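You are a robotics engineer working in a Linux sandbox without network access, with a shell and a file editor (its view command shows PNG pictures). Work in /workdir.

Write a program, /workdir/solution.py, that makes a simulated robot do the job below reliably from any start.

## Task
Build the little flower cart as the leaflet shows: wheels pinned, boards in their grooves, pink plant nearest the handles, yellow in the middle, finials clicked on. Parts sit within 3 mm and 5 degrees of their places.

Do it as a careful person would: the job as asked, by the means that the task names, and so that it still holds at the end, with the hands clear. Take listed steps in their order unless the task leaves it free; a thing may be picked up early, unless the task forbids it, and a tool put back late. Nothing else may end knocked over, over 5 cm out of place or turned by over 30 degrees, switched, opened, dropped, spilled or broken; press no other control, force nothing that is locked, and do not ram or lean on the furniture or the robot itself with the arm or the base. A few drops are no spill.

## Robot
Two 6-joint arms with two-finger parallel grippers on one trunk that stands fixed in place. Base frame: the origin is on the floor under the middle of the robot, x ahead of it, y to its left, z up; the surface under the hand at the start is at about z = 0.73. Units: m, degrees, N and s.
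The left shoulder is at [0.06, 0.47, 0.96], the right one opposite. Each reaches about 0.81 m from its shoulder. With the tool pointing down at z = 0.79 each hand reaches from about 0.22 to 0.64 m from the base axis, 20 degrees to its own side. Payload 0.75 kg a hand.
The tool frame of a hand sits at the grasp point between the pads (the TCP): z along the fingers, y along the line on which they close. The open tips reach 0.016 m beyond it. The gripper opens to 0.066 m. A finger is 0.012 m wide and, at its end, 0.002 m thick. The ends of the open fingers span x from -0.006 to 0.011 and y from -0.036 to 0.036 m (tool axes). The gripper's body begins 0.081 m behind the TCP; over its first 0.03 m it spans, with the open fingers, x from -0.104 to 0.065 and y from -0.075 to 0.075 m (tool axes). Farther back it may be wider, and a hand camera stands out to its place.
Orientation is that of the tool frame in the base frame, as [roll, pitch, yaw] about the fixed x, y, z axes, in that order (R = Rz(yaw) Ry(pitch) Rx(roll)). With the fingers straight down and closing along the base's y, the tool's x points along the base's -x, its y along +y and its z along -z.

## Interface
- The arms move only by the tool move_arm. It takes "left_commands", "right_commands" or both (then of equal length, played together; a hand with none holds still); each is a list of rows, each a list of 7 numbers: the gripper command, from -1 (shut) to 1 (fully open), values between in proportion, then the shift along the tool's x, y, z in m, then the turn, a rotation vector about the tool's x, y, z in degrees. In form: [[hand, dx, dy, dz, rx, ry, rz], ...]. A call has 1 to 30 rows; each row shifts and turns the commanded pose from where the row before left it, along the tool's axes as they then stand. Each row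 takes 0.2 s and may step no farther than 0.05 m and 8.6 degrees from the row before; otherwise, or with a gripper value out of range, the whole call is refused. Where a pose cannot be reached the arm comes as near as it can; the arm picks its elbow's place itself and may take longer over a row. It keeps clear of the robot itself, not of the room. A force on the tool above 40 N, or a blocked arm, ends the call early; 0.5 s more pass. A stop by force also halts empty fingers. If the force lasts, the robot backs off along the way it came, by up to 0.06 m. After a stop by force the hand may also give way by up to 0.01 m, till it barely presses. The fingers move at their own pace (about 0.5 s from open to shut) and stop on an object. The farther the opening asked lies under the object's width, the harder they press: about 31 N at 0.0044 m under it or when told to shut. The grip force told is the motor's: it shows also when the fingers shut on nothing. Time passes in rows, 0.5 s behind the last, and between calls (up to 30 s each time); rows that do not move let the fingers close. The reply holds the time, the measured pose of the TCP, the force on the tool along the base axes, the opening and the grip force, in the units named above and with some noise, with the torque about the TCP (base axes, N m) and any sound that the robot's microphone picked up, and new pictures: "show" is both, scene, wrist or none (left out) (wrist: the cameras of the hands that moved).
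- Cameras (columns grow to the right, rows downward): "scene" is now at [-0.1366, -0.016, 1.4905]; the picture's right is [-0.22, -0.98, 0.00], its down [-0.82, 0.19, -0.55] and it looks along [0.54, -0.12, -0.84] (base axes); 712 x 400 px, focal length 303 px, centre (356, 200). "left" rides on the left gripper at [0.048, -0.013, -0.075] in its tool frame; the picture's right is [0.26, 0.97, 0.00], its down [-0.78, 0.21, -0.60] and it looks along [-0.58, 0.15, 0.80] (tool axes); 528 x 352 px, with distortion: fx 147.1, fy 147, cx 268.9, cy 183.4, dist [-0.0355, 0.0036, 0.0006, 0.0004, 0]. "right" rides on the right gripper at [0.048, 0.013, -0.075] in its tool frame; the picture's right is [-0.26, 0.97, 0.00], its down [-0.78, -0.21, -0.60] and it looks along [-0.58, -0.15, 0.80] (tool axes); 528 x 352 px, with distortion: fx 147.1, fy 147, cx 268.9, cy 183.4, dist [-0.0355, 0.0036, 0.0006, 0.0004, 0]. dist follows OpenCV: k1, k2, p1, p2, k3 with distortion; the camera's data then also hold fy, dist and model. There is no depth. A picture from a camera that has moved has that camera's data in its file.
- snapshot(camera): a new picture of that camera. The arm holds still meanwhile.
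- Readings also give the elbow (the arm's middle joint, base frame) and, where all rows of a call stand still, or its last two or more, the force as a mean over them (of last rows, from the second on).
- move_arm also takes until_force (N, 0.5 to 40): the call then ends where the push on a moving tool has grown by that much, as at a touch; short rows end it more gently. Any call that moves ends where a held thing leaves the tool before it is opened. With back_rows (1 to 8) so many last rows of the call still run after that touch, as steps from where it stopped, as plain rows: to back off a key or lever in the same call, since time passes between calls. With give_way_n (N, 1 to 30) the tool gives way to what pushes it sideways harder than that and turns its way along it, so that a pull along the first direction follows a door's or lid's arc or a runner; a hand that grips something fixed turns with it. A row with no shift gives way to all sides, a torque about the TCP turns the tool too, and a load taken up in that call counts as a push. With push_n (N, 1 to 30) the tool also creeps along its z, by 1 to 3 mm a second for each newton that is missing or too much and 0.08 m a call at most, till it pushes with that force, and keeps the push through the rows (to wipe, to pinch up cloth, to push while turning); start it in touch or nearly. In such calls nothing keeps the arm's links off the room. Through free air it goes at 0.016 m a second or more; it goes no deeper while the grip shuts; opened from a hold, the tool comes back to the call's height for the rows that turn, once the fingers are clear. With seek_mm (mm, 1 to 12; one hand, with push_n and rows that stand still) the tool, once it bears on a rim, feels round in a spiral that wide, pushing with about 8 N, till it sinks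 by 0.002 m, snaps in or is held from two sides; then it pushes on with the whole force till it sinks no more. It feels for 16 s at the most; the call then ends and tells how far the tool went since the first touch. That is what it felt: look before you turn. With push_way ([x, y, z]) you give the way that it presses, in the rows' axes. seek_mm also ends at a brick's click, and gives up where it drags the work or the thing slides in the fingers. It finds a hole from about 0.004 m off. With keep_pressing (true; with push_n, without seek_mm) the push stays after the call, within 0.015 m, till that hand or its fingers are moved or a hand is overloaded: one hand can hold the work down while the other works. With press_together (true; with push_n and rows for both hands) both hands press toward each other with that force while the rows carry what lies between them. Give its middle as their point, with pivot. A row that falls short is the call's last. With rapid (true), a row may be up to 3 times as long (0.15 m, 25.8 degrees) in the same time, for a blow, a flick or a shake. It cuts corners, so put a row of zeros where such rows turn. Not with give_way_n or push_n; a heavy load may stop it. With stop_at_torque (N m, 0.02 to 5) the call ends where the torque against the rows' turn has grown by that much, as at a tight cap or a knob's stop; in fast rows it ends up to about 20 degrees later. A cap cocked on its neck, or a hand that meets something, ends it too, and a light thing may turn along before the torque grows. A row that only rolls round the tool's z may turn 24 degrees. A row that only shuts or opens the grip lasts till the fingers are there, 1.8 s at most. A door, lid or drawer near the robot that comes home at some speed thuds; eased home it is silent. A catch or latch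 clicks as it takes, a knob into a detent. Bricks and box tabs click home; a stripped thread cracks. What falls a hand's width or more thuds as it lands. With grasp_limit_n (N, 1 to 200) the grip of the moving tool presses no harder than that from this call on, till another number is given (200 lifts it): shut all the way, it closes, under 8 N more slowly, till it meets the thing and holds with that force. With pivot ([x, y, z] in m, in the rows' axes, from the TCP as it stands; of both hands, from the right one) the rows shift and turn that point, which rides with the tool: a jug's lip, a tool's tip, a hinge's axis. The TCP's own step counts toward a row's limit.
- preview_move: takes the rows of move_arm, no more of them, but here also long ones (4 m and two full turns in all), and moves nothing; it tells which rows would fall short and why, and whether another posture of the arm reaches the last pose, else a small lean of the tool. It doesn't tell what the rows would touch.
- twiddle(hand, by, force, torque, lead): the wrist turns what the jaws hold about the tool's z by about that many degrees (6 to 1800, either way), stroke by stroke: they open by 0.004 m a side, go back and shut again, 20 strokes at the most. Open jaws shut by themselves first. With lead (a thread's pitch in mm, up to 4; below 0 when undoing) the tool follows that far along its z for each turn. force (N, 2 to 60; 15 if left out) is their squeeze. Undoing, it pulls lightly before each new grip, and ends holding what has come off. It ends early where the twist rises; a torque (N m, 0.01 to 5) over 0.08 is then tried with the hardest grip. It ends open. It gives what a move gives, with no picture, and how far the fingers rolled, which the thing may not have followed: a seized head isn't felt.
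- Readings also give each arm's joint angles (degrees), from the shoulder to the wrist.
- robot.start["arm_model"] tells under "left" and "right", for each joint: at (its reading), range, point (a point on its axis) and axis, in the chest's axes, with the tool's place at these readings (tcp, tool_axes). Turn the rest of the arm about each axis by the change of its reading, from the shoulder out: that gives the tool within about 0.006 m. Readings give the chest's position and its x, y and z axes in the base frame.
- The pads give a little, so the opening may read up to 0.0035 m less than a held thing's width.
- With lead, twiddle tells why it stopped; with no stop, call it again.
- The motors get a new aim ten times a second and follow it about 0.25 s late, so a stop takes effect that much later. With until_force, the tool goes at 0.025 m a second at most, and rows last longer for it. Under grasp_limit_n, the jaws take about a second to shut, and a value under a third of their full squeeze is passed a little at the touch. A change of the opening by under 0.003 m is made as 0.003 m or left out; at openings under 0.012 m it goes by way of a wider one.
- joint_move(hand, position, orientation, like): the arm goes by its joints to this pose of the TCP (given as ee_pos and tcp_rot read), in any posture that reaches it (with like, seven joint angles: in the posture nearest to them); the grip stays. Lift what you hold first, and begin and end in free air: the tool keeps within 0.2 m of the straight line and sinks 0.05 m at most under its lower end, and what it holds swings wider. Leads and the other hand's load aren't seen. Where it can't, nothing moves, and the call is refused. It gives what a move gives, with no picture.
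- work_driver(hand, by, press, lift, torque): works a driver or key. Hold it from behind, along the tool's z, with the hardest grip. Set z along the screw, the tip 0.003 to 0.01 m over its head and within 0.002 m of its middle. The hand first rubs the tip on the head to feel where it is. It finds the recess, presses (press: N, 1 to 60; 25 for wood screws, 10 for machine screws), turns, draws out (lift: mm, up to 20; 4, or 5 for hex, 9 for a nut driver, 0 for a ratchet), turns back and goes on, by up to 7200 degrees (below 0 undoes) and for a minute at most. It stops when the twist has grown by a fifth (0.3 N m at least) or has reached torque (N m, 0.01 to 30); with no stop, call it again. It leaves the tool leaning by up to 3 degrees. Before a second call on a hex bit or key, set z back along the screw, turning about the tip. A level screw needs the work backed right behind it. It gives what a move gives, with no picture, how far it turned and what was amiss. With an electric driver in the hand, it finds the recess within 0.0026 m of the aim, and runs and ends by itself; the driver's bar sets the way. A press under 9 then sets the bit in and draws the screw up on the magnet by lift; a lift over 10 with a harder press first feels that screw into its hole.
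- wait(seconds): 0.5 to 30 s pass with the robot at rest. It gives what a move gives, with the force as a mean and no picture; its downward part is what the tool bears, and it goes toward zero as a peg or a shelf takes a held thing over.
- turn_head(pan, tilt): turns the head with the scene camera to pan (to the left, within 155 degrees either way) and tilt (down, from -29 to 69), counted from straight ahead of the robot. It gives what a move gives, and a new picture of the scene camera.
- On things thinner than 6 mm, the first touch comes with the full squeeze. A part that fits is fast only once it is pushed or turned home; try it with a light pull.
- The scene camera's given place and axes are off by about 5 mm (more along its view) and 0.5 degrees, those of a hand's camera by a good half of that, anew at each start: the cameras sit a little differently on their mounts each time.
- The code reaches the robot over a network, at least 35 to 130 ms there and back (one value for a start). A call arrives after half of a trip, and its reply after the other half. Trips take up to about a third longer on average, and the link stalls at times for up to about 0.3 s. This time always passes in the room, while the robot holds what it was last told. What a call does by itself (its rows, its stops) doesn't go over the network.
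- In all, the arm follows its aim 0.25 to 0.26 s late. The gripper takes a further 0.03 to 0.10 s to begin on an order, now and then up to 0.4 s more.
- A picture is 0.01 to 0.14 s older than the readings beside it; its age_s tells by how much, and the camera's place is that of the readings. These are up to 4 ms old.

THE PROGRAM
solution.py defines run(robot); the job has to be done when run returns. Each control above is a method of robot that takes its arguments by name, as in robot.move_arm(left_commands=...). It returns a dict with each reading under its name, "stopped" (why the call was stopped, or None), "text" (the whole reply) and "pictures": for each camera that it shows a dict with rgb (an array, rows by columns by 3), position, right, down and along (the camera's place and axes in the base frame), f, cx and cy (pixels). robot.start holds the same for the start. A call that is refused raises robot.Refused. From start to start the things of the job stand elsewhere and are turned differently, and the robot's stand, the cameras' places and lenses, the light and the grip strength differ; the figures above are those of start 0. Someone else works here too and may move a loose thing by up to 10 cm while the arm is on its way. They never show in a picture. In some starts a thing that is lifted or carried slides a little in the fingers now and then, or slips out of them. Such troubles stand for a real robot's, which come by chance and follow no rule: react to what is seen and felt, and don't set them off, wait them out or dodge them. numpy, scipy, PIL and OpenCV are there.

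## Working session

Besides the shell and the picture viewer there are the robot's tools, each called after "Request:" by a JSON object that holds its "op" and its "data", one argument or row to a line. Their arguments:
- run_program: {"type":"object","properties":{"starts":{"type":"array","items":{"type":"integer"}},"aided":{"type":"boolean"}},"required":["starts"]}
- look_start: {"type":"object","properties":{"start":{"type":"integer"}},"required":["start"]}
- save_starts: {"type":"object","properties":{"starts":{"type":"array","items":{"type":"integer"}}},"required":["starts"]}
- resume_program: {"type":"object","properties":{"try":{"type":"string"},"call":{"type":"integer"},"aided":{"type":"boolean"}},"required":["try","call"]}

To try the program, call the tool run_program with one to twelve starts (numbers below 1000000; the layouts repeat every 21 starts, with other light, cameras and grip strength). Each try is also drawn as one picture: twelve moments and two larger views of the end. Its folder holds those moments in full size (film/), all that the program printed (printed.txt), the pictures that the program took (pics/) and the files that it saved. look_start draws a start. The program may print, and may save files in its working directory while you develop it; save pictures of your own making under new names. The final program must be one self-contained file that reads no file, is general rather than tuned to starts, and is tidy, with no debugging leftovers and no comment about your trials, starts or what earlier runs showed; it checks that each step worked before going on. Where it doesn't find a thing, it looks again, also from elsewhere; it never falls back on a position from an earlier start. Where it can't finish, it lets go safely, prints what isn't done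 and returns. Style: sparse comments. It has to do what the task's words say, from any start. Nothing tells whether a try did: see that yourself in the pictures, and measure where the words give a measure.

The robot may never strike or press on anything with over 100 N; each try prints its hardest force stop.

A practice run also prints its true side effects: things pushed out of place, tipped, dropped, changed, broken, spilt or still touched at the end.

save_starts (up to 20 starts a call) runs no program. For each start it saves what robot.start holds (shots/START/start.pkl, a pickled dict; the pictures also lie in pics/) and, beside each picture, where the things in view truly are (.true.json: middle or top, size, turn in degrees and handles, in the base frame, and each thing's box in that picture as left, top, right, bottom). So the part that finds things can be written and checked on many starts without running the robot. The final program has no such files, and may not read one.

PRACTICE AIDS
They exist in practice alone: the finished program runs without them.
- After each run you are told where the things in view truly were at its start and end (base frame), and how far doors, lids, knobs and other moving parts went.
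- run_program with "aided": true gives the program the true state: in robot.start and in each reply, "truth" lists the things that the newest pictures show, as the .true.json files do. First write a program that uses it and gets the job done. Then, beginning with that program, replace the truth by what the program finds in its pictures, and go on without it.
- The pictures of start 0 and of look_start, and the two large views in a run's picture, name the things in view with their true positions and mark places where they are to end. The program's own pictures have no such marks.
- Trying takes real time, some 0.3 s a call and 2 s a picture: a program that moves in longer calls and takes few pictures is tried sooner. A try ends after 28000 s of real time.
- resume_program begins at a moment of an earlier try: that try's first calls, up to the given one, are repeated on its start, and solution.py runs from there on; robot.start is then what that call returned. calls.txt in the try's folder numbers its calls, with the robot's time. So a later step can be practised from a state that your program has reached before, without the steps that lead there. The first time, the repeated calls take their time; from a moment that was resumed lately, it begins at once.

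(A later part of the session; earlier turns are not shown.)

```bash
cd /workdir; cat dev/65_fit.py dev/60_eyes.py
```

```text
# ---------------------------------------------------------------- putting a part into its place

class Fitting:
    """Brings the part that an arm holds into its slot. Places are told as shifts of the part's tips from home."""

    def __init__(self, job, arm, slot, spin):
        self.job, self.arm, self.slot, self.part, self.cart = job, arm, slot, arm.load, job.cart
        self.base = job.canopy if slot.name == 'finial' else job.cart
        self.home = slot.T @ spin
        if self.base is not job.cart:
            self.home = pose((np.sign(self.base.T[0, 0] * slot.T[0, 3]) * 0.109, 0, 0.061), self.base.T[:3, :3].T) @ spin
        self.out, self.tips, self.cameras = slot.out, put(self.home, self.part.kind.tips), [arm]
        self.shifts = self.locate()

    def locate(self):
        return put(inv(self.base.pose()) @ self.part.pose(), self.part.kind.tips) - self.tips

    def across(self, shifts):
        return np.linalg.norm(shifts - (shifts @ self.out)[..., None] * self.out, axis=-1)

    def tool(self, shifts):
        shifts, span, middle = np.broadcast_to(shifts, self.tips.shape), self.tips[-1] - self.tips[0], self.tips.mean(0)
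        d = np.r_[shifts.mean(0), cross(span, shifts[-1] - shifts[0]) / max(span @ span, 1e-9)]
        return self.base.pose() @ nudged(pose(middle), d) @ pose(-middle) @ self.home @ inv(self.part.T)

    def doubt(self):
        T, spread, out = self.part.pose(), self.part.doubt(self.base), self.base.pose()[:3, :3] @ self.out
        tips = [(np.eye(3) - 0.6 * np.outer(out, out)) @ carried(T, pose(p))[:3] for p in put(T, self.part.kind.tips)]
        return np.sqrt(np.mean([np.trace(M @ spread @ M.T) for M in tips]))

    def watch(self):
        """Brings the free hand to where its camera tells most."""
        job, arm, other = self.job, self.arm, self.job.other(self.arm)
        tools = [self.tool(self.out * h) for h in (self.slot.depth, 0)] + [self.tool(0) @ pose((0, 0, -arm.grasp.back))]
        moving = [body for T in tools for body in arm.bodies(T)]
        target = put(self.base.pose(), self.tips.mean(0) + self.out * (self.slot.depth + 0.008))
        views = job.views(other, target, 0.1, 0.3, Room(other, more=moving), lambda ways: -2 * ways[:, 2])
        rated = [(job.foresee(other, q, (self.base, self.part), self.doubt) / 0.0001 + cost / 6, i) for i, (cost, q) in enumerate(views)]
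        for rating, i in sorted(rated):
            helps = rating - views[i][0] / 6 < 0.85 * self.doubt() / 0.0001
            way = helps and job.route(other, views[i][1], moving, 60)
            if way:
                other.follow(way)
                self.cameras.append(other)
                return

    def measure(self, touched=False):
        """Looks at the part and the cart. A touch may have shifted or tipped the cart and turned the part in the fingers."""
        self.arm.check_hold()
        self.cart.loosen(sigmas((2.5, 2.5, 0.5), (1.5, 0.7, 1.2)) if touched else ON_TABLE / 20)
        if touched:
            self.part.loosen(sigmas((0.5, 0.05, 0.5), (0.5, 2, 0.5)), PAD)
        seen, group = False, self.job.group(self.cart)
        for arm in self.cameras:
            sight = self.job.sight(arm)
            seen |= bool(sight.fit(*group, doubting=[self.cart]))
            sight.fit(self.part, doubting=[self.part])
        self.shifts = self.locate()
        if touched:
            self.cart.level()
        if not seen:
            self.cart.inspected = False
            raise Trouble('the cart is not where it was')

    def gates(self):
        """For each stage of the way in: the tips' shifts at the first touch, and the tips that touch."""
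        mouth = np.tile(self.out * self.slot.depth, (len(self.tips), 1))
        if 'board' not in self.slot.name:
            return [(mouth, np.ones(len(mouth), bool))]
        along, lead = unit(self.tips[1] - self.tips[0]), 0.008 * self.out
        return [(mouth + 0.001 * along + [0 * lead, lead], np.array([True, False])),
                (mouth - 0.0004 * along - [lead, 0 * lead], np.array([False, True]))]

    def entries(self, mouth, leading):
        """Taps the leading tips at the opening, farther and farther off the aim; yields whenever they go in."""
        arm, slot = self.arm, self.slot
        for attempt in range(24):
            aside = rz(137.5 * attempt)[:2, 0] * slot.play * 0.6 * np.sqrt(attempt % 12)
            goal = mouth + np.outer(leading, frame(self.out)[:, :2] @ aside)
            arm.glide(self.tool(goal + self.out * 0.004))
            self.measure()
            for again in range(6):
                for height in (0.004, 0.0027, 0.0014)[again == 0:]:
                    arm.glide(self.tool(goal + self.out * height))
                if self.across(self.locate() - goal)[leading].max() < max(slot.play / 2.5, 0.0003) * (1 + again / 4):
                    break
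            for height in (-0.001, -0.004):
                arm.glide(self.tool(goal + self.out * height), free=False)
            self.measure(True)
            if ((self.shifts - mouth) @ self.out)[leading].max() < -0.002 and self.across(self.shifts - mouth)[leading].max() < 0.004:
                yield
        raise Trouble(f'the {slot.name} does not go in')

    def height(self):
        return (self.shifts @ self.out).max()

    def push_home(self):
        """Whether the part goes all the way in, or so far that it drops home when let go."""
        wheel, heights = self.slot.name == 'wheel', [np.inf, np.inf, self.height()]
        while heights[-1] > self.slot.slack:
            if len(heights) > 10 or heights[-3] - heights[-1] < 0.001 and not wheel:
                return heights[-1] < (0.0013 if wheel else 0.0035)
            self.arm.glide(self.tool(self.out * max(heights[-1] - 0.022, -0.0007 if wheel else 0.0004)), 0.005, False)
            self.measure(True)
            heights.append(self.height())
        return True

    def release(self):
        job, part, slot = self.job, self.part, self.slot
        axial = (self.shifts @ self.out).mean() if slot.name == 'wheel' else 0
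        part.set(self.base, shifted(self.home, self.out * axial), sigmas(0.6, min(0.003 / part.shape.radius ** 2, 2)))
        slot.part, slot.fast, part.last_seen = part, False, part.middle()
        job.let_go(self.arm)
        self.cart.loosen(ON_TABLE / 5)
        evidence = sum(job.look(arm, part).presence(part) for arm in self.cameras)
        job.park(job.other(self.arm))
        if evidence < 0.15 and not job.sits(part, self.base, part.T):
            raise Trouble(f'the {slot.name} has not stayed in its place')
        self.shifts = self.locate()
        if self.height() > slot.slack + 0.0009 and slot.redone < 2:
            slot.part, slot.redone = None, slot.redone + 1
            raise Trouble(f'the {slot.name} is not home')

    def run(self):
        self.part.loosen(sigmas((1, 0.05, 1), (0.3, 3, 0.3)), PAD)
        self.cart.loosen(ON_TABLE / 5)
        for rider in self.job.group(self.cart)[1:]:
            rider.loosen(sigmas(0.3, 0.2))
        self.job.look(self.arm, self.part)
        if self.doubt() > self.slot.play / 2.5:
            self.watch()
        self.measure()
        try:
            *first, last = (self.entries(*gate) for gate in self.gates())
            for entries in first:
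                next(entries)
            if not any(self.push_home() for _ in itertools.islice(last, 4)):
                raise Trouble(f'the {self.slot.name} sticks')
        except Trouble:
            if self.arm.load:
                self.arm.check_hold()
                self.arm.glide(self.tool(self.out * (self.slot.depth + self.slot.clear)), 0.005, False)
            raise
        self.release()


# ---------------------------------------------------------------- finding and watching the parts

ON_TABLE = sigmas((10, 10, 0.1), (0.05, 0.05, 5))
RACKED = {'wheel rack': [(name, (x, y, z), R) for y in (-30, 30) for name, x, z, R in
                         (('wheel', -45, 52, rx(90)), ('pole', 65, 6, UPRIGHT), ('linch pin', 15, 27, UPRIGHT))],
          'board rack': [(name, (0, y, 25), UPRIGHT) for name, y in (('side board', -50), ('side board', 0), ('tail board', 50))]}


class Part(Thing):
    def __init__(self, world, name):
        self.kind, self.inspected, self.dropped, self.last_seen = KINDS[name], False, False, None
        super().__init__(world, name, self.kind.shape)

    def middle(self):
        return put(self.pose(), self.shape.centre)

    def held(self):
        return isinstance(self.parent, Arm)

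    def lose(self):
        self.last_seen = self.middle() if self.found() else self.last_seen
        self.parent, self.T, self.inspected = None, None, False

    def unsettle(self):
        if self.held():
            self.loosen(sigmas((3, 0.2, 3), (1, 9, 1)), PAD)
        else:
            self.loosen(sigmas(1.5, 2.5) if self.parent else ON_TABLE / 2.5)

    def level(self):
        """Takes it as standing flat on the table again."""
        d = np.r_[0, 0, TABLE - self.T[2, 3], cross(self.T[:3, 2], EZ)]
        self.set(None, nudged(self.T, d), ON_TABLE / 10)


class Eyes:
    def __init__(self, robot):
        self.robot, self.world = robot, World()
        world = self.world
        self.arms = [Arm(world, robot, side) for side in ('left', 'right')]
        self.head = Thing(world, 'scene')
        Thing(world, 'plinth', PLINTH, T=pose((0, 0, TABLE)))
        self.leaflet = Thing(world, 'leaflet', LEAFLET, T=pose((0.76, 0.1, TABLE)))
        self.racks = [Part(world, name) for name in RACKED]
        self.parts = [Part(world, name) for name in ('canopy', 'chassis', *(c + ' plant' for c in PLANTS), 'finial', 'finial')]
        (self.canopy, self.cart), self.surveyed = self.parts[:2], False
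        for rack in self.racks:
            for name, place, R in RACKED[rack.name]:
                self.parts.append(Part(world, name))
                self.parts[-1].set(rack, pose(np.multiply(place, MM), R), sigmas((0.7, 0.7, 0.3), 1))

    def other(self, arm):
        return self.arms[arm is self.arms[0]]

    def loose(self):
        return [p for p in self.racks + self.parts if p.parent is None]

    def group(self, part):
        """A part with the larger things that ride on it."""
        return [part] + [p for p in self.parts if p is not part and p.rides_on(part) and p.shape.radius > 0.03]

    def route(self, arm, posture, more=(), effort=1500):
        return None if posture is None else Room(arm, more=more).route(posture, arm.beads(), effort)

    def go(self, arm, posture, more=()):
        way = self.route(arm, posture, more)
        if way is None:
            raise Trouble(f'no free way for the {arm.side} arm')
        arm.follow(way)

    def park(self, arm, more=()):
        posture = arm.reach(pose(arm.shoulder * (1, 1.17, 1) + (0.24, 0, 0.09), ry(180)))
        if abs(posture - arm.posture()).max() > 5:
            self.go(arm, posture, more)
        arm.open_wide()

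    def park_both(self, more=()):
        for arm in sorted(self.arms, key=lambda arm: arm.load is not None):
            self.park(arm, more)

    def sight(self, arm=None):
        camera = arm.camera if arm else self.head
        if arm:
            arm.call('wait', seconds=0.5)
        view = View(self.robot.snapshot(camera=camera.name)['pictures'][camera.name])
        if camera.T is None:
            camera.set(None, view.told, sigmas(5, 0.5))
        return Sight(self.world, camera, view)

    def look(self, arm, *parts):
        """A picture from a hand. The fingers and the larger things in it set the camera's place right."""
        sight = self.sight(arm)
        if not arm.load:
            sight.fit(*arm.fingers)
        marks = [p for p in self.racks + self.parts if p.found() and p.shape.radius > 0.03 and not any(map(p.rides_on, self.arms))]
        marks = marks and list(itertools.compress(marks, sight.trace(*marks).edges.seen > 6))
        if marks:
            sight.fit(*marks, doubting=[arm, *marks])
        for part in self.loose():
            if part in sight.amiss and part.shape.radius > 0.09:
                self.find_anew(part, sight)
        for part in parts:
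            if part not in sight.found:
                sight.fit(part, doubting=[part])
        return sight

    def places(self, part, found, eye):
        """The finds that no other thing takes up, with their doubts. What was dropped may lie on another thing."""
        others, points = [p for p in self.racks + self.parts if p.found() and p is not part], skin(part.shape, 0.008, 0)[:, :3]
        for quality, T in found:
            middle, rise = put(T, part.shape.centre[None]), 0
            if part.dropped:
                towards, bodies = (eye - middle[0]) / (eye - middle[0])[2], [(p.shape, p.pose()) for p in others]
                while gaps(bodies, put(T, points) + towards * rise, 0).min() < -0.002:
                    rise += 0.003
                T = shifted(T, towards * rise)
            if gaps([(p.shape, p.pose()) for p in others if p.name == part.name or not part.dropped], middle, 0)[0] > 0.01:
                yield quality, T, ON_TABLE + (rise > 0) * sigmas((0, 0, 8), (10, 10, 0))

    def find(self, part, sight, near=None):
        """Searches a picture for a part on the table."""
        riders = [(p.shape, p.T) for p in self.parts if p.parent is part]
        part.lose()
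        found = Search(sight).find([(part.shape, pose())] + riders, part.kind.rests, near)
        for quality, T, sigma in itertools.islice(self.places(part, found, sight.eye()), 3):
            trials = []
            for U in (T, T @ pose(R=rz(180)))[:1 + (part is self.cart or part in self.racks)]:
                part.set(None, U, sigma)
                trials.append((sight.trace(part).run(1000).score + 5 * (U is T), U))
            part.set(None, max(trials, key=lambda trial: trial[0])[1], sigma)
            if part.shape.radius < 0.05:
                part.loosen(sigmas(0, (0, 0, 15)))
                sight.assume(part, 0.06)
            fits, close = sight.fit(part), sight.camera is not self.head
            hidden, alike = sight.around(part) if part.shape.radius < 0.03 else (0, 0)
            if alike < 0.1 and (fits or not close) and sight.presence(part) + quality > (0.25 if close or not fits else 0.14):
                part.inspected = close and hidden < 0.2
                self.world.strangers = [s for s in self.world.strangers if s.distance(part.middle()[None])[0] > 0.005]
                return True
        part.T = None
        return False

    def find_anew(self, part, sight):
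        """Searches for a thing that seems to have shifted; it keeps its place unless another is found."""
        T = part.T
        if not self.find(part, sight):
            part.set(None, T, ON_TABLE / 2)

    def glance(self):
        """Checks from the head that the loose things are where they were, and searches for the others."""
        sight = self.sight()
        for part in self.loose():
            if part.found():
                presence, fit = sight.presence(part), sight.trace(*self.group(part)).run(300)
                if presence < -0.1 or fit.seen > 40 and fit.match < 0.45 and presence < 0.4:
                    part.lose()
                elif fit.seen > 40 and fit.match < 0.3:
                    self.find_anew(part, sight)
        for part in self.loose():
            if not part.found():
                self.find(part, sight)
        return sight

    def overview(self):
        self.park_both()
        sight = self.glance()
        self.world.strangers = Search(sight).strangers()
        return sight

    def views(self, arm, target, near, far, room, cost):
        """Postures with a free view of a point: the best for each of eight sides."""
        tools, ways, distance = viewpoints(arm, target, near, far)
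        cost = cost(ways) + arm.strain(tools) * 0.4 + distance / 0.03
        k = np.flatnonzero(cost < np.inf)
        if not len(k):
            return []
        points = np.einsum('nij,mj->nmi', tools[k, :3], np.c_[OUTPOSTS, np.ones(len(OUTPOSTS))]).reshape(-1, 3)
        gap = np.minimum(gaps(room.bodies, points, 0), points[:, 2] - TABLE).reshape(len(k), -1).min(1)
        k = k[gap > 0.022]
        sides, balls, found = np.arctan2(ways[k, 1], ways[k, 0]) // (np.pi / 4), hand_beads(WIDEST), []
        for side in np.unique(sides):
            for i in sorted(k[sides == side], key=cost.take)[:25]:
                free = cast(room.bodies, target - ways[i] * distance[i], ways[i:i + 1])[0][0] > distance[i] - 0.03
                if free and room.clearance([arm.postures(tools[i])], balls) > 0.015:
                    found.append((cost[i], arm.postures(tools[i])))
                    break
        return sorted(found, key=lambda view: view[0])

    def peer(self, point, arms=None, near=0.14, side=np.zeros(3)):
        """A look at a point from above, or rather from one side, with the hand that gets there best; None if none does."""
        views = [(cost, i, posture) for i, arm in enumerate(self.arms) if arm in (arms or self.arms) and not arm.load
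                 for cost, posture in self.views(arm, point, near, 0.3, Room(arm, alone=True), lambda ways: 6 * ways @ (EZ + side))]
        for _, i, posture in sorted(views, key=lambda view: view[0])[:3]:
            self.park(self.arms[1 - i])
            way = self.route(self.arms[i], posture)
            if way:
                self.arms[i].follow(way)
                self.arms[i].open_wide()
                return self.look(self.arms[i])
        return None

    def foresee(self, arm, posture, things, measure):
        """What a measure of doubt would come to after a picture of the things from this posture."""
        world, kept = self.world, (arm.q, arm.drift, self.world.P.copy(), None)
        arm.stands_at(chain(arm.shoulder, posture - arm.offsets)[2])
        for thing in things:
            Sight(world, arm.camera, arm.view).assume(thing)
        doubt = measure()
        arm.q, arm.drift, world.P, arm.known = kept
        return doubt

    def survey(self):
        self.park_both([(Shape([box(UNKNOWN, (200, 900), (-600, 600), (730, 900))]), pose())])
        self.robot.turn_head(pan=0, tilt=42)
        self.leaflet.T = None
        sight = self.overview()
        found = Search(sight).find([(Shape([box(WHITE, (0, 3), (-210, 210), (0, 60))]), pose()), (LEAFLET, pose())], [(UPRIGHT, 1)])
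        found = [T[:3, 3] for _, T in found if T[0, 3] > 0.68] + [(0.75, 0, TABLE)]
        self.leaflet.set(None, pose(found[0]), sigmas((15, 25, 0.1), (0.05, 2, 2)))
        sight.fit(self.leaflet)
        for arm, rack in zip(self.arms, self.racks[::-1]):
            for thing, near in ((self.cart, 0.24), (rack, 0.2), (rack, 0.14)):
                sight = thing.found() and self.peer(thing.middle(), [arm], near)
                for part in self.racks + self.parts if sight else ():
                    if part.found() and not part.inspected and (part in sight.found or part.parent in sight.found):
                        presence = sight.presence(part)
                        part.inspected = presence > 0.3
                        if part.parent and presence < -0.25:
                            part.lose()
        self.surveyed = True

    def sits(self, part, holder, T, least=0.05):
        """Whether close looks show a part at T on a rack or on the cart."""
        part.set(holder, T, sigmas(1, 1.5))
        evidence = 0
        for side in (0 * EX, 0.7 * EY, -0.7 * EY):
            sight = self.peer(part.middle(), side=side)
            if sight:
                if part not in sight.found and part.shape.radius > 0.03:
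                    sight.fit(part, doubting=[part])
                evidence += sight.presence(part)
            if abs(evidence) > 0.3:
                break
        part.inspected = evidence > least
        if not part.inspected:
            part.parent = part.T = None
        return part.inspected

    def lies(self, part):
        """Whether a close look shows a part on the table about where it is taken to be."""
        place = part.middle()
        sight = self.peer(place, near=0.13 + part.shape.radius * 0.6)
        part.inspected = bool(sight) and (part in sight.found and sight.presence(part) > 0.3 or self.find(part, sight, place))
        return part.inspected

    def racked(self, part):
        """Whether a missing part is in one of the free places of its rack."""
        for rack in self.racks:
            for name, place, R in RACKED[rack.name]:
                T = pose(np.multiply(place, MM), R)
                if name == part.name and not any(p.parent is rack and np.linalg.norm(p.T[:3, 3] - T[:3, 3]) < 0.015 for p in self.parts):
                    self.inspect(rack)
                    if self.sits(part, rack, T):
                        return True
        return False

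    def inspect(self, part):
        """Makes sure of a part from close by; searches for it if it is not there."""
        if part.held():
            return
        if part.parent:
            self.inspect(part.parent)
        if part.found() and (part.inspected or (self.sits(part, part.parent, part.T) if part.parent else self.lies(part))):
            return
        hint = part.last_seen
        for attempt in range(2):
            self.overview()
            if part.found() and self.lies(part):
                return
            part.lose()
            if not attempt and hint is not None and self.racked(part):
                return
        places = lattice((0.3, 0.48, 0.66), (-0.2, -0.4, 0, 0.2, 0.4, 0.56))
        if hint is not None:
            places = [hint[:2], *sorted(places, key=lambda place: np.linalg.norm(place - hint[:2]))]
        for place, side in zip(places, itertools.cycle((0 * EX, -0.3 * EX, 0.3 * EY, -0.3 * EY))):
            sight = self.peer(np.r_[place, TABLE + 0.01], near=0.2, side=side)
            if sight and self.find(part, sight) and (part.inspected or self.lies(part)):
                return
            part.lose()
        if not self.racked(part):
            raise Missing(f'the {part.name} is not to be seen')
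```

```bash
cd /workdir; cat dev/lg.sh; grep -n -E "STEP|RECOVER|TAKE|find|SITS|RELEASED|TRUTH|STOP" runs/034_start24/log.txt | cut -c1-170 | sed -n 15,90p
```

```text
#!/bin/bash
# lg.sh RUN from to
awk -v a=$2 -v b=$3 '{ if (match($0,/^ *[#@][0-9]+/)) { n=substr($0,RSTART,RLENGTH); gsub(/[ #@]/,"",n); n+=0 } if (n>=a && n<=b) print }' $(ls -d /workdir/runs/$1 /workdir/runs/$1* 2>/dev/null | head -1)/log.txt | cut -c1-${4:-200}
22:#40 99s STEP 1 cpu 14
23:#44 111s find linch pin False
24:#44 111s find linch pin False
26:#44 111s TAKE pink plant right cost 0.4 g2 skew 0 [470.4 -134.7 730.0 | 0.0 -0.0 -0.1] tilt 15 15
32:#87 159s TAKE chassis left cost 0.1 g7 skew 0 [363.1 83.6 730.0 | 0.0 -0.0 79.6] tilt 0 0
38:#138 213s TAKE chassis right cost 0.3 g2 skew 0 [360.9 73.4 730.0 | 0.0 -0.0 -8.3] tilt 15 15
39:#148 239s TRUTH cart chassis [440.,89.,777.] -8.0
40:#148 239s find chassis [455.5 86.9 730.0 | -0.0 -0.0 -8.3]
42:#148 239s RECOVER the right arm cannot reach so far
43:#155 258s find linch pin False
44:#155 258s find linch pin False
46:#156 258s find linch pin False
47:#156 258s find linch pin False
49:#156 258s TAKE chassis left cost 0.5 g21 skew 0 [455.5 86.9 730.0 | -0.0 -0.0 -8.3] tilt 0 0
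55:#223 322s STEP 2 cpu 26
56:#224 322s find linch pin False
57:#224 322s find linch pin False
59:#224 322s TAKE wheel right cost 2.5 g4 skew -14 [615.6 -65.1 781.8 | 90.5 0.0 -91.5] tilt 25 10
60:#234 352s TRUTH leaflet [829.,-5.,863.] -90.0
86:#315 440s RELEASED wheel [[0.2,-0.,-0.1],[0.3,-0.,-0.2]] [40.2 62.2 38.8 | 91.6 -80.0 -1.4]
87:#315 440s STEP 3 cpu 32
88:#316 440s find linch pin False
89:#316 440s find linch pin False
91:#316 440s TAKE wheel rack right cost 4.3 g325 skew 22 [648.5 -112.9 730.0 | 0.0 0.0 -94.4] tilt 26 26
93:#349 470s TRUTH linch pin [513.,-183.,736.] 176.0
96:#349 470s TAKE wheel right cost 1.1 g2 skew -8 [598.2 -119.3 781.9 | 90.6 0.0 -94.2] tilt 13 0
119:#426 562s RELEASED wheel [[0.2,0.3,-0.],[0.1,0.3,-0.1]] [40.2 -61.9 38.9 | -178.7 -89.9 -91.5]
120:#426 562s STEP 4 cpu 41
121:#427 562s find linch pin False
122:#427 562s find linch pin False
124:#432 576s find linch pin False
125:#432 576s find linch pin False
128:#437 591s SITS linch pin False
130:#441 597s SITS linch pin False
131:#445 609s find linch pin False
132:#445 609s find linch pin False
134:#450 624s find linch pin [508.4 -277.7 735.7 | -0.5 90.0 92.0]
136:#454 638s find linch pin False
139:#459 653s SITS linch pin False
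141:#463 659s SITS linch pin False
142:#467 672s find linch pin False
144:#472 686s find linch pin False
146:#478 699s find linch pin False
148:#486 726s find linch pin False
150:#494 750s find linch pin False
152:#502 773s find linch pin False
154:#510 798s find linch pin False
156:#518 821s find linch pin [535.9 -445.5 735.7 | -176.7 90.0 -128.5]
158:#526 844s find linch pin False
160:#530 853s find linch pin False
162:#534 860s find linch pin False
164:#542 880s find linch pin False
166:#546 888s find linch pin False
168:#553 907s find linch pin False
170:#560 924s find linch pin False
172:#565 935s find linch pin False
174:#569 941s find linch pin False
176:#573 950s find linch pin False
178:#578 961s find linch pin False
180:#582 969s find linch pin False
182:#586 974s find linch pin False
185:#593 993s SITS linch pin False
187:#597 998s SITS linch pin False
188:#597 998s RECOVER the linch pin is not to be seen
189:#603 1014s find linch pin False
191:#604 1014s find linch pin False
193:#605 1014s find linch pin False
196:#610 1031s SITS linch pin False
198:#614 1036s SITS linch pin False
199:#618 1049s find linch pin False
201:#622 1057s find linch pin False
203:#626 1061s find linch pin False
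205:#630 1071s find linch pin False
207:#635 1085s find linch pin False
209:#640 1097s find linch pin False
211:#644 1104s find linch pin False
```

```bash
cd /workdir; sed -n 121,150p runs/034_start24/log.txt | cut -c1-200; cat dev/ov.py; ls runs/034_start24/pics | sed -n 1,5p
```

```text
#427 562s find linch pin False
#427 562s find linch pin False
  @427 scene: (wheel 0.00) (board 0.70) (canopy 0.58) (chassi 0.43) (pink 0.59) (yellow 0.50) (purple 0.38) (finial 0.00) (finial 0.16)
#432 576s find linch pin False
#432 576s find linch pin False
  @432 scene: (wheel 0.73) (board 0.69) (canopy 0.57) (chassi 0.65) (pink 0.62) (yellow 0.52) (purple 0.47) (finial 0.16) (finial 0.15)
  @437 right: f0.92 wheelR 0.87/159~1.0 boardR 0.88/36~0.2 canopy 0.97/201~0.3 chassi 0.71/24~0.2 purple 0.61/35~0.4 pole 0.70/12~0.9 pole 0.92/45~0.9 side 0.87/17~0.3 tail 0.87/8~0.2 ; (linch -0.48)
#437 591s SITS linch pin False
  @441 right: f1.00 wheelR 0.89/249~0.7 pole 0.86/67~0.9 pole 0.98/50~0.9 ; (linch -0.53)
#441 597s SITS linch pin False
#445 609s find linch pin False
#445 609s find linch pin False
  @445 scene: (wheel 0.73) (board 0.69) (canopy 0.57) (chassi 0.65) (pink 0.62) (yellow 0.52) (purple 0.47) (finial 0.15) (finial 0.15)
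#450 624s find linch pin [508.4 -277.7 735.7 | -0.5 90.0 92.0]
  @450 right: f1.00 wheelR 0.89/193~0.3 boardR 0.93/21~1.2 chassi 0.89/58~0.9 wheel 0.41/97~0.7 pole 0.85/47~0.3 pole 0.98/40~0.3 ; linch 0.99/8~0.2 ; (linch 0.57)
#454 638s find linch pin False
  @454 scene: (wheel 0.73) (board 0.70) (canopy 0.58) (chassi 0.65) (pink 0.62) (yellow 0.52) (purple 0.47) (finial 0.15) (finial 0.16) (linch 0.07)
  @459 right: f0.94 wheelR 0.88/159~0.4 boardR 0.86/34~0.8 canopy 0.97/202~0.5 chassi 0.78/24~0.7 purple 0.67/35~0.7 pole 0.54/12~0.5 pole 0.92/45~0.4 side 0.83/16~0.8 tail 0.94/7~0.7 ; (linch -0.49)
#459 653s SITS linch pin False
  @463 right: f0.99 wheelR 0.90/246~0.6 pole 0.89/67~0.6 pole 0.99/49~0.7 ; (linch -0.53)
#463 659s SITS linch pin False
#467 672s find linch pin False
  @467 scene: (wheel 0.73) (board 0.69) (canopy 0.57) (chassi 0.65) (pink 0.62) (yellow 0.52) (purple 0.47) (finial 0.15) (finial 0.16) (linch 0.07)
#472 686s find linch pin False
  @472 right: f0.98 wheelR 0.92/181~0.6 canopy 0.94/40~0.9 ;
#478 699s find linch pin False
  @478 right: f0.96 wheelR 0.88/81~1.2 pole 0.93/13~1.0 pole 0.66/39~1.1 ; !linch 0.05/22~0.2 ;
#486 726s find linch pin False
  @486 left: f0.97 wheelR 0.87/109~0.7 canopy 0.86/64~1.0 chassi 0.88/65~0.6 pink 0.97/17~0.5 yellow 0.85/12~0.5 purple 0.90/25~0.6 wheel 0.48/94~0.7 ;
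#494 750s find linch pin False
"""ov.py RUN n1 n2 ... [crop=x0,y0,x1,y1] [scale=s] [raw=1] -> pics/a.png"""
import sys,glob,numpy as np
from PIL import Image, ImageDraw
o=dict(a.split('=') for a in sys.argv[2:] if '=' in a); d=glob.glob('/workdir/runs/%s*'%sys.argv[1])[0]; ims=[]
for n in [a for a in sys.argv[2:] if '=' not in a]:
    if 'raw' in o:
        f=glob.glob(d+'/pics/%03d_*.png'%int(n))[0]; im=Image.open(f).convert('RGB'); im=im.resize((im.width*2,im.height*2),Image.BICUBIC)
        if 'scene' not in f: im=im.rotate(180)
    else: im=Image.open(d+'/o%04d.jpg'%int(n))
    if 'crop' in o: im=im.crop(tuple(map(int,o['crop'].split(','))))
    s=float(o.get('scale',1)); im=im.resize((int(im.width*s),int(im.height*s)),Image.BICUBIC); ImageDraw.Draw(im).text((4,4),n,fill=(255,255,0)); ims.append(im)
c=int(o.get('cols',2)); w,h=max(i.width for i in ims),max(i.height for i in ims); S=Image.new('RGB',(w*min(c,len(ims)),h*((len(ims)+c-1)//c)))
for k,i in enumerate(ims): S.paste(i,(k%c*w,k//c*h))
S.save('/workdir/pics/a.png')
000_left.json
000_left.png
000_right.json
000_right.png
000_scene.json
```

```bash
cd /workdir; sed -n 1,139p dev/45_search.py
```

```text
# ---------------------------------------------------------------- reading one picture

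def unlike(seen, expected, shiny=False):
    """From 0 to 1, how little two log colours agree."""
    d = seen - expected
    light, tint = d.mean(-1), expected.std(-1) * 1.73
    return 1 - np.exp(-0.5 * (((d * d).sum(-1) - 3 * light ** 2) / (0.06 + (0.15 + 0.12 * shiny) * tint) ** 2 + (light / (0.3 + 0.4 * shiny)) ** 2))


def on_bench(points):
    return (abs(points[..., 0] - 0.54) < 0.34) & (abs(points[..., 1] - 0.07) < 0.58)


def resting(shape, R, height=TABLE):
    return pose((0, 0, height - (shape.hull @ R.T)[:, 2].min()), R)


ROUND_ABOUT = np.array([rz(a)[:2, 0] for a in range(0, 360, 6)])


def lattice(xs, ys):
    return np.stack(np.meshgrid(xs, ys), -1).reshape(-1, 2)


class Sight:
    """A picture compared with the model of the world."""

    def __init__(self, world, camera, view):
        self.world, self.camera, self.view, self.found, self.amiss = world, camera, view, [], []

    def log(self):
        pixels = lattice(*(np.arange(5, n, 10) for n in self.view.size))
        far, colour, _, _ = self.cast(pixels)
        bare = pixels[(colour == GREY) & on_bench(self.eye() + self.rays(pixels) * far[:, None])]
        return np.log(self.view.rgb * self.balance(bare) + 25).astype(np.float32)

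    def balance(self, bare):
        """A smooth gain that turns the bare table grey."""
        def terms(pixels):
            u, v = ((pixels - bare.mean(0)) / self.view.size[0] * 4).T
            return np.c_[np.ones_like(u), np.tanh(u), np.tanh(v), np.tanh(u * u)]

        if len(bare) < 60:
            return self.camera.gain
        gains, A = np.log(COLOURS[GREY] / (self.view.sample(self.view.rgb, bare) + 1)), terms(bare)
        k = np.r_[[np.median(gains, 0)], np.zeros((3, 3))]
        self.camera.gain = np.exp(k[0])
        for _ in range(4):
            w = np.exp(-((gains - A @ k) ** 2).sum(1) / 0.06)
            k = np.linalg.solve((A.T * w) @ A + np.diag([1e-3, 1, 1, 1]) * (0.02 * w.sum() + 1), (A.T * w) @ gains)
        return np.exp(terms(lattice(*map(np.arange, self.view.size))) @ k).reshape(self.view.rgb.shape)

    def eye(self):
        return self.camera.pose()[:3, 3]

    def rays(self, pixels):
        return self.view.rays(pixels) @ self.camera.pose()[:3, :3].T

    def cast(self, pixels, without=()):
        return cast(self.world.bodies(without), self.eye(), self.rays(pixels))

    def trace(self, *things):
        solids, camera = self.world.solids(), self.camera
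        J = np.concatenate([node.jacobian() for node in (camera, *things)])
        rough = [sigmas(0.12, 0.06 + 0.003 / t.shape.radius) * (3 if isinstance(t.parent, Thing) else 1) for t in things]
        noise = np.diag(np.concatenate([sigmas(0.05, 0.04), *rough]) ** 2)
        riders = [i for i, t in enumerate(solids) if camera.parent and t.rides_on(camera.parent)]
        fit = Fit(self.view, camera.pose(), self.world.bodies(), list(map(solids.index, things)), J @ self.world.P @ J.T + noise, riders)
        fit.J, fit.noise = J, noise
        return fit

    def fit(self, *things, doubting=()):
        """Fits the things' edges, corrects the world by them and returns those that were found.

        After a poor match it tries again, less sure of those in `doubting`.
        """
        fit = self.trace(*things).run()
        if doubting and fit.seen > 10 and fit.match < 0.66:
            kept = self.world.P.copy()
            for node in doubting:
                node.unsettle()
            bold = self.trace(*things).run()
            if bold.good.any() and bold.match > fit.match + 0.05 + 2 / fit.seen and bold.score > 1.15 * fit.score + 2:
                fit = bold
            else:
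                self.world.P = kept
        if fit.good.any():
            self.world.correct(fit.J, fit.noise, fit.y, fit.after)
        found = list(itertools.compress(things, fit.good))
        self.found += found
        self.amiss += [t for t, seen, match in zip(things, fit.edges.seen, fit.matches) if seen > 55 and match < 0.2]
        return found

    def assume(self, thing, trust=1.0):
        """Takes the picture to show a thing where it is expected."""
        fit = self.trace(thing)
        self.world.correct(fit.J, fit.noise, fit.y, fit.foreseen(trust))

    def presence(self, thing):
        """From -1 (its place looks empty) to 1 (it looks as it should); 0 also if that cannot be seen."""
        points = put(inv(self.camera.pose()) @ thing.pose(), thing.shape.hull)
        if (points[:, 2] < 0.01).all():
            return 0.0
        uv = np.clip(self.view.project(points[points[:, 2] > 0.01]), 1, self.view.size - 2)
        pixels = lattice(*np.linspace(uv.min(0), uv.max(0), 30).T)
        _, colour, normal, which = self.cast(pixels)
        k = which == self.world.solids().index(thing)
        if not k.any():
            return 0.0
        behind = self.cast(pixels[k], [thing])[1:3]
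        there, gone, seen = shade(colour[k], normal[k]), shade(*behind), self.view.sample(self.log, pixels[k])
        plain = (seen.mean(1) > np.log(60)) & (colour[k] != behind[0])
        room = (unlike(there, gone) * plain).sum() + 4 * 900 / (np.ptp(uv, axis=0).prod() + 1)
        return ((unlike(seen, gone) - unlike(seen, there, colour[k] == BRASS)) * plain).sum() / room

    def around(self, thing):
        """The shares of a ring round a small thing that are hidden, and that show more of its colour."""
        middle = put(inv(self.camera.pose()) @ thing.pose(), thing.shape.centre)
        ring = middle + ROUND_ABOUT @ frame(middle)[:, :2].T * (thing.shape.radius + 0.004)
        pixels = self.view.project(ring)
        _, colour, normal, _ = self.cast(pixels, [thing])
        hidden, seen, own = (colour == BLACK) | ~self.view.shows(ring), self.view.sample(self.log, pixels), thing.shape.colour[0]
        alike = unlike(seen, shade(own, 0.6 * EZ), own == BRASS) < unlike(seen, shade(colour, normal)) - 0.2
        return hidden.mean(), (alike & ~hidden).mean()


class Search:
    """Looks in a picture for what the known bodies do not explain."""

    def __init__(self, sight):
        self.view, self.log, self.eye, self.rays = sight.view, sight.log, sight.eye(), sight.rays
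        size = tuple(int(n) for n in self.view.size)
        pixels = lattice(*(np.arange(0.5, n, 2) for n in size))
        far, colour, normal, _ = sight.cast(pixels)
        maps = far, on_bench(self.eye + self.rays(pixels) * far[:, None]) & (colour != BLACK), colour == GREY, shade(colour, normal)
        self.far, self.bench, self.bare, expected = (
```

```bash
cd /workdir; python dev/ov.py 034_start24 450 472 478 437 scale=0.75
```

```text
(no output)
```

View /workdir/pics/a.png

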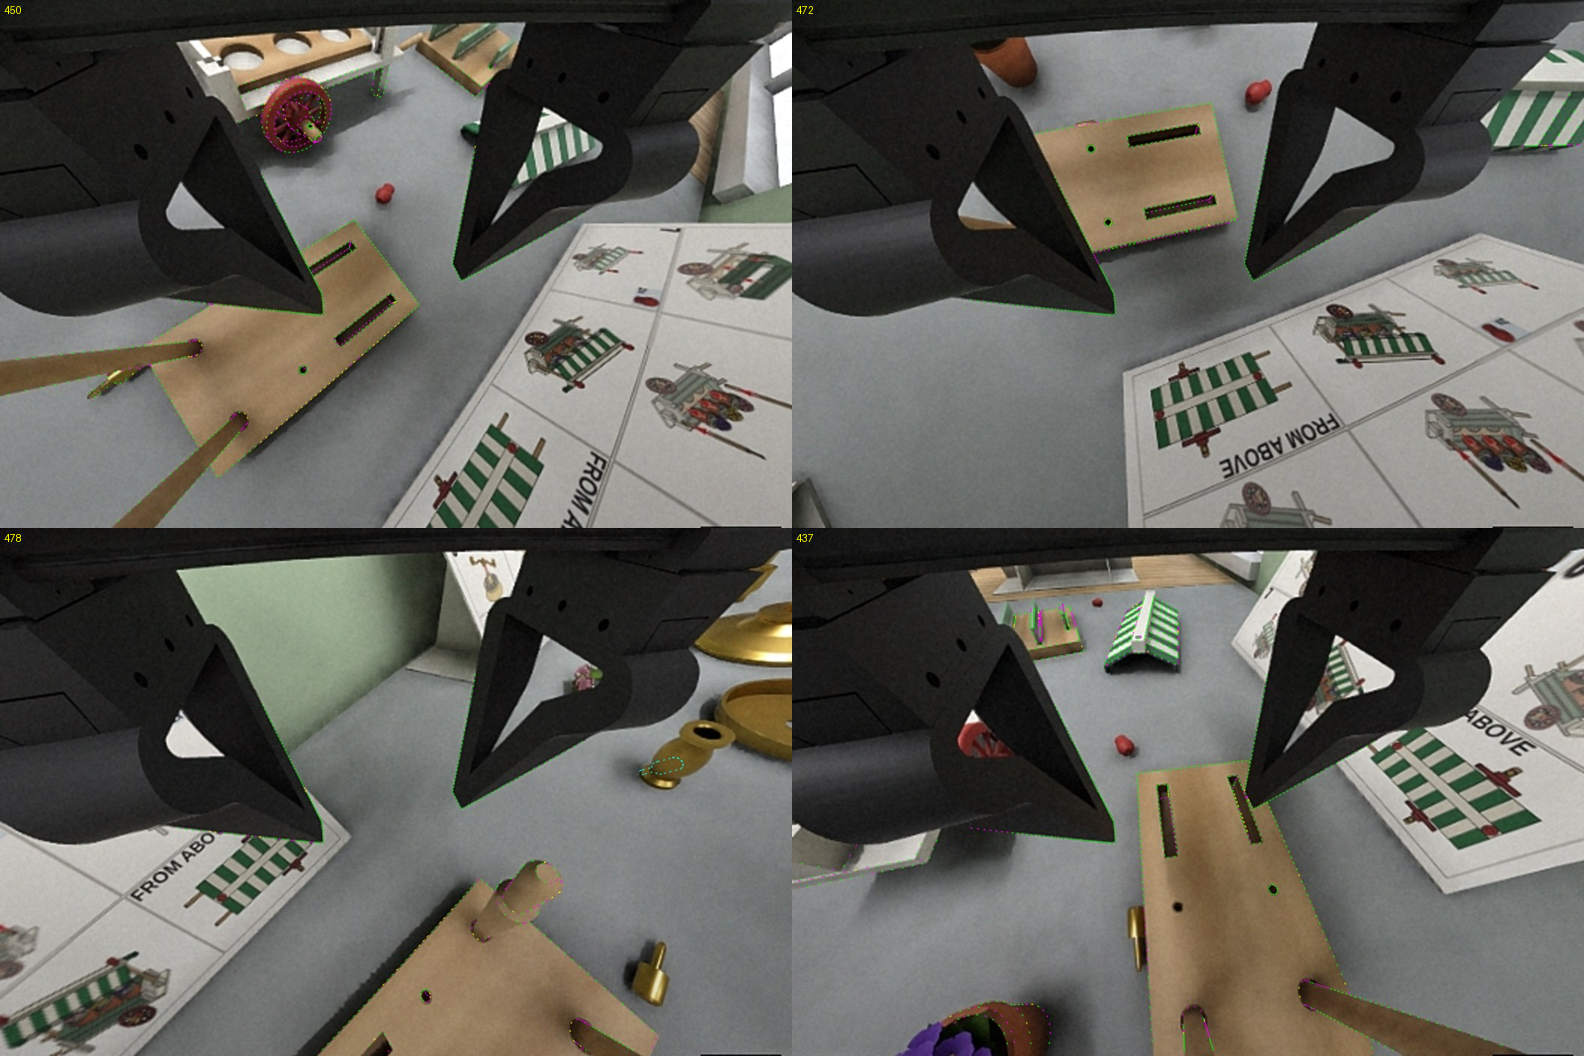

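```bash
cd /workdir; python dev/ov.py 034_start24 44 432 raw=1 crop=760,230,1160,530 scale=2; cp pics/a.png pics/b.png; grep -n -E "STEP|RECOVER|TAKE|find|SITS|RELEASED|TRUTH|STOP" runs/034_start29/log.txt | cut -c1-170 | sed -n '/STEP 6/,+32p'
```

```text
138:#497 601s STEP 6 cpu 45
140:#498 601s TAKE tail board left cost 0.7 g0 skew 0 [610.1 373.4 754.9 | -0.3 -0.0 -93.6] tilt 0 0
169:#601 721s RELEASED tail board [[-0.2,-0.,0.2],[-0.1,-0.,0.1]] [-90.1 0.0 75.2 | 0.1 0.1 89.9]
170:#601 721s STEP 7 cpu 52
172:#602 721s TAKE side board left cost 0.2 g0 skew 0 [510.1 378.5 755.1 | 0.4 -0.1 -93.5] tilt 0 0
201:#725 842s RECOVER the side board is not home
204:#733 858s TAKE side board right cost 0.1 g0 skew 0 [316.6 1.9 807.5 | -0.0 -0.2 -90.4] tilt 0 0
206:#739 873s RECOVER the side board is not where it was
211:#756 908s SITS side board False
212:#760 921s find side board False
216:#769 940s SITS side board False
217:#772 947s find side board False
219:#777 962s find side board False
221:#785 990s find side board False
223:#789 997s find side board False
225:#793 1004s find side board False
227:#801 1026s find side board False
229:#810 1046s find side board False
231:#818 1069s find side board False
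232:#822 1077s TRUTH leaflet [888.,26.,863.] -90.0
234:#822 1077s find side board False
236:#829 1098s find side board False
238:#835 1111s find side board False
240:#842 1129s find side board False
242:#850 1154s find side board False
244:#857 1176s find side board False
246:#863 1191s find side board False
248:#870 1208s find side board False
250:#878 1232s find side board False
252:#885 1248s find side board False
254:#889 1253s find side board False
256:#893 1260s find side board False
260:#901 1276s SITS side board FalseTraceback (most recent call last):
  File "/workdir/dev/ov.py", line 7, in <module>
    f=glob.glob(d+'/pics/%03d_*.png'%int(n))[0]; im=Image.open(f).convert('RGB'); im=im.resize((im.width*2,im.height*2),Image.BICUBIC)
      ~~~~~~~~~~~~~~~~~~~~~~~~~~~~~~~~~~~~~~^^^
IndexError: list index out of range
```

View /workdir/pics/b.png

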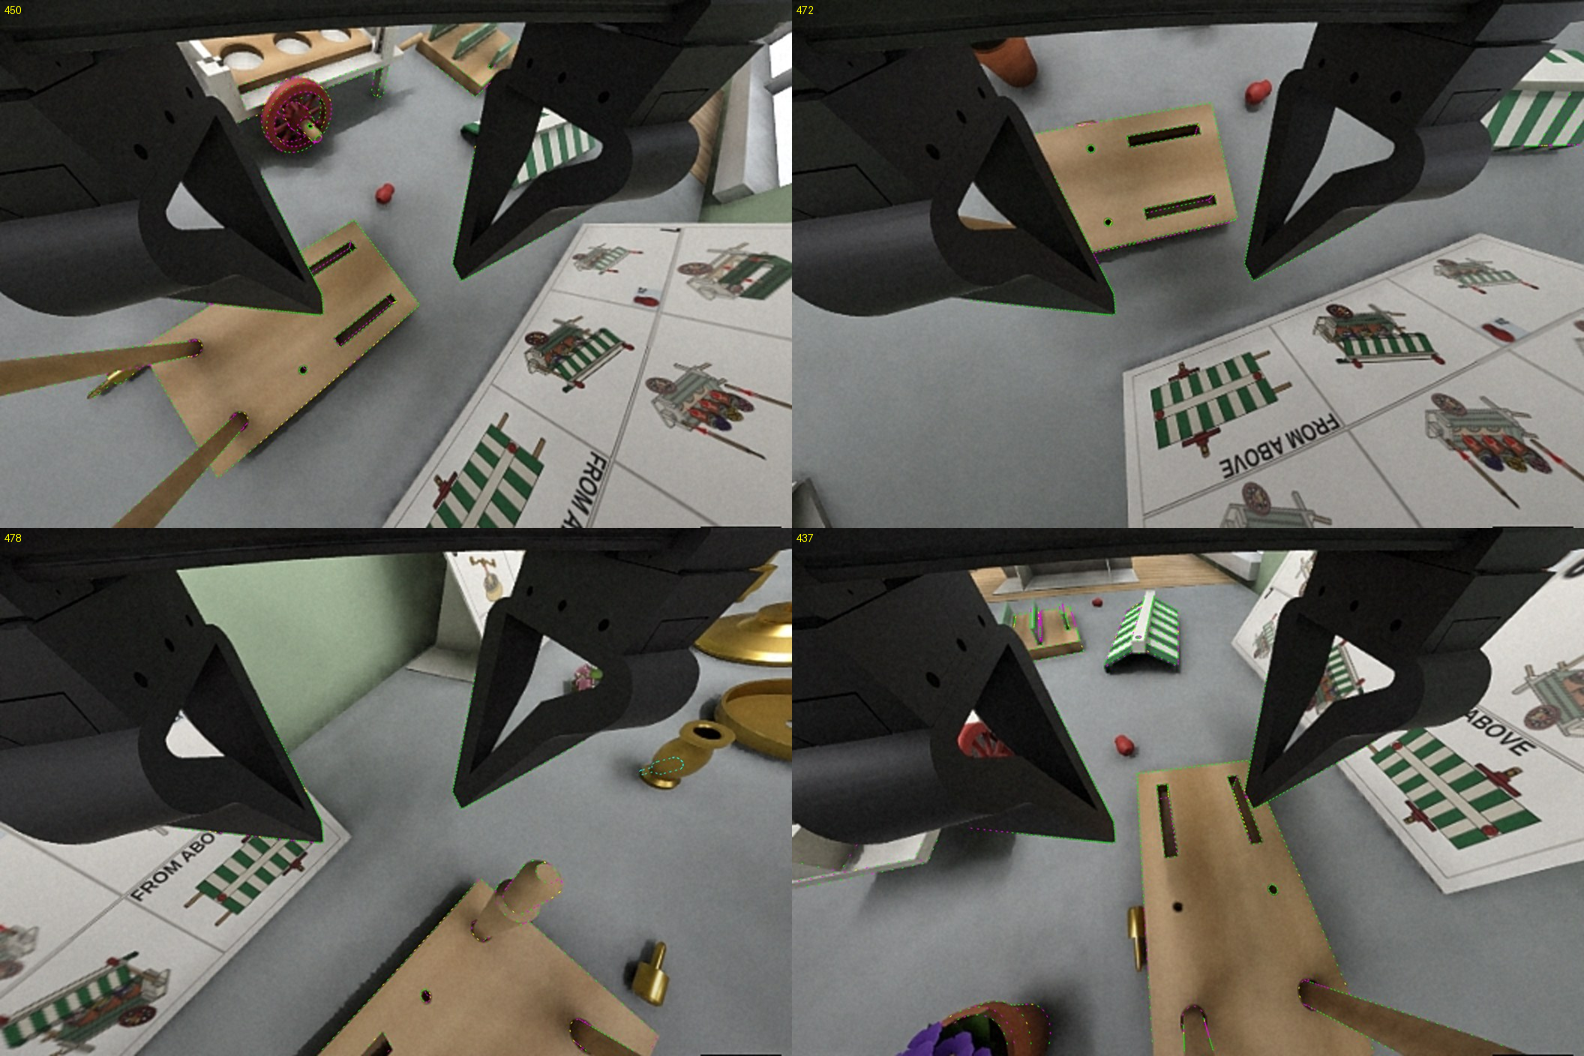

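```bash
cd /workdir; ls runs/034_start24/pics | sed -n 7,16p; python dev/ov.py 034_start24 44 432 crop=760,230,1160,530 scale=1.5; sed -n 172,212p runs/034_start29/log.txt | cut -c1-260
```

```text
011_scene.json
011_scene.png
012_scene.json
012_scene.png
019_left.json
019_left.png
025_left.json
025_left.png
030_left.json
030_left.png
#602 721s TAKE side board left cost 0.2 g0 skew 0 [510.1 378.5 755.1 | 0.4 -0.1 -93.5] tilt 0 0
  @607 left: f0.98 wheelR 0.82/45~0.7 boardR 0.71/220~1.4 chassi 0.97/7~0.6 pink 0.96/14~0.6 purple 0.90/13~0.6 wheel 0.73/10~0.5 side 0.69/121~1.5 side 0.92/131~1.3 ; (side 0.67)
#617 738s gap 4.8
  @612 left: f1.00 wheelR 0.79/44~0.5 boardR 0.65/263~0.2 chassi 0.86/10~0.4 pink 0.87/14~0.6 purple 0.94/13~0.7 wheel 0.51/13~0.4 side 0.62/120~0.3 side 0.75/121~0.3 ; (side 0.61)
#630 762s watch 2 210
  @627 left: wheelR 0.66/7~0.3 canopy 1.00/13~0.5 chassi 0.71/262~0.4 purple 0.93/6~0.3 wheel 0.80/52~0.4 wheel 0.69/31~0.4 tail 0.58/78~0.2 ; {no 0.42>0.56} !side 0.42/138~0.8 ;
  @632 left: chassi 0.70/250~0.2 wheel 0.73/50~0.2 wheel 0.60/29~0.2 tail 0.53/81~0.3 ; {no 0.49>0.49} side 0.49/148~0.7 ;
  @634 right: chassi 0.91/344~0.4 wheel 0.47/29~0.4 wheel 0.58/24~0.4 tail 0.87/34~0.5 ; side 0.73/116~3.2 ;
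#634 764s measure [[-1.3,-0.6,5.],[-1.3,0.3,3.9]] doubt 0.87
  @638 left: chassi 0.73/267~0.1 wheel 0.77/57~0.1 wheel 0.69/33~0.1 tail 0.55/65~0.1 ; {no 0.48>0.48} side 0.48/142~0.0 ;
  @640 right: chassi 0.91/345~0.2 wheel 0.48/29~0.1 wheel 0.58/24~0.2 tail 0.91/34~0.2 ; side 0.92/111~0.2 ;
#640 768s measure [[1.4,0.4,4.7],[1.2,-0.4,13.5]] doubt 0.71
  @647 left: chassi 0.74/257~0.4 wheel 0.76/53~0.4 wheel 0.74/31~0.3 tail 0.53/62~0.2 ; {no 0.44>0.44} side 0.44/143~0.0 ;
  @649 right: chassi 0.90/341~0.2 !wheel 0.34/29~0.2 wheel 0.51/24~0.2 tail 0.90/33~0.1 ; side 0.70/117~0.2 ;
#649 775s touch [[0.4,-0.4,-5.3],[0.2,-0.4,2.1]] 
  @653 left: chassi 0.69/244~0.2 wheel 0.74/53~0.3 wheel 0.68/31~0.1 tail 0.55/64~0.2 ; {no 0.48>0.49} side 0.48/142~0.0 ;
  @655 right: chassi 0.91/340~0.2 wheel 0.39/29~0.2 wheel 0.60/24~0.2 tail 0.90/33~0.1 ; side 0.70/111~0.1 ;
#655 779s measure [[-0.1,-0.3,-4.],[-0.3,-0.6,4.6]] doubt 0.65
  @694 left: {no 0.65>0.65} chassi 0.67/330~0.4 wheel 0.71/49~0.3 wheel 0.61/28~0.6 tail 0.54/58~0.5 ; {no 0.43>0.42} side 0.43/139~0.0 ;
  @696 right: chassi 0.89/334~0.3 !wheel 0.36/28~0.3 !wheel 0.38/12~0.1 tail 0.91/33~0.3 ; side 0.77/108~0.1 ;
#696 811s touch [[-0.4,-0.9,-14.1],[-0.6,-0.3,-6.1]] 
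  @703 left: chassi 0.71/375~0.3 wheel 0.84/40~0.5 wheel 0.82/25~0.4 !tail 0.43/39~0.4 ; {no 0.19>0.26} !side 0.19/110~0.1 ;
  @705 right: chassi 0.87/313~0.1 !wheel 0.33/29~0.2 !wheel 0.00/0~0.3 tail 0.91/33~0.3 ; side 0.93/108~0.1 ;
#705 818s touch [[-0.5,-0.5,-28.],[-0.5,0.3,-28.3]] 
  @710 left: chassi 0.71/387~0.2 wheel 0.82/37~0.1 wheel 0.77/23~0.3 !tail 0.38/25~0.1 ; {no 0.23>0.05} !side 0.23/104~0.0 ;
  @712 right: chassi 0.89/315~0.1 !wheel 0.28/28~0.2 !wheel 0.00/0~0.2 tail 0.87/33~0.3 ; side 0.93/88~0.0 ;
#712 823s touch [[-0.6,-0.2,-33.5],[-0.6,-0.2,-34.1]] 
  @720 left: f0.94 {BOLD 0.58>0.73} canopy 1.00/9~3.1 chassi 0.71/329~0.4 purple 0.95/16~0.7 wheel 0.74/43~0.8 wheel 0.74/33~0.2 side 0.79/148~8.8 tail 0.63/77~0.8 ; (side -0.19)
  @722 right: f0.93 boardR 0.95/87~0.6 chassi 0.91/289~0.3 wheel 0.50/28~0.6 side 0.51/98~1.8 side 0.70/22~0.6 tail 0.91/32~0.5 ; (side 0.62)
#725 842s RECOVER the side board is not home
  @732 scene: (wheel 0.73) (board 0.72) (canopy 0.64) (chassi 0.59) (pink 0.61) (yellow 0.50) (purple 0.53) (finial 0.41) (finial 0.35)
  @733 scene: (wheel 0.72) (board 0.72) (canopy 0.63) (chassi 0.59) (pink 0.61) (yellow 0.50) (purple 0.53) (finial 0.44) (finial 0.43)
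#733 858s TAKE side board right cost 0.1 g0 skew 0 [316.6 1.9 807.5 | -0.0 -0.2 -90.4] tilt 0 0
  @739 right: f0.93 wheelR 1.00/24~1.6 boardR 0.84/11~0.5 canopy 0.90/50~1.0 chassi 0.74/381~0.7 wheel 0.77/75~0.4 wheel 0.76/57~0.8 !side 0.13/149~0.6 tail 0.86/40~0.6 ; {BOLD 0.10>0.55} side 0.55/177~0.8 ; (side -0.23)
#739 873s RECOVER the side board is not where it was
  @746 scene: (wheel 0.72) (board 0.72) (canopy 0.63) (chassi 0.59) (pink 0.60) (yellow 0.50) (purple 0.53) (finial 0.42) (finial 0.39)
  @747 scene: (wheel 0.72) (board 0.72) (canopy 0.62) (chassi 0.58) (pink 0.61) (yellow 0.50) (purple 0.54) (finial 0.40) (finial 0.39)
  @752 left: f1.00 wheelR 0.95/51~1.5 boardR 0.81/50~1.8 canopy 0.97/187~1.9 chassi 0.74/446~1.0 pink 0.79/27~1.0 wheel 0.61/54~0.9 !wheel 0.40/22~0.8 !side 0.37/65~0.7 side 0.63/11~1.7 tail 0.76/58~0.9 ; (chassi 0.58)
  @756 left: f0.99 wheelR 0.99/88~0.4 boardR 0.95/20~0.7 canopy 0.97/105~0.6 chassi 0.73/385~0.1 wheel 0.70/64~0.2 wheel 0.56/77~0.1 !side 0.06/170~0.1 tail 0.80/50~0.2 ; {no 0.13>0.10} !side 0.13/190~2.4 ; (side -0.47)
#756 908s SITS side board False
#760 921s find side board False
```

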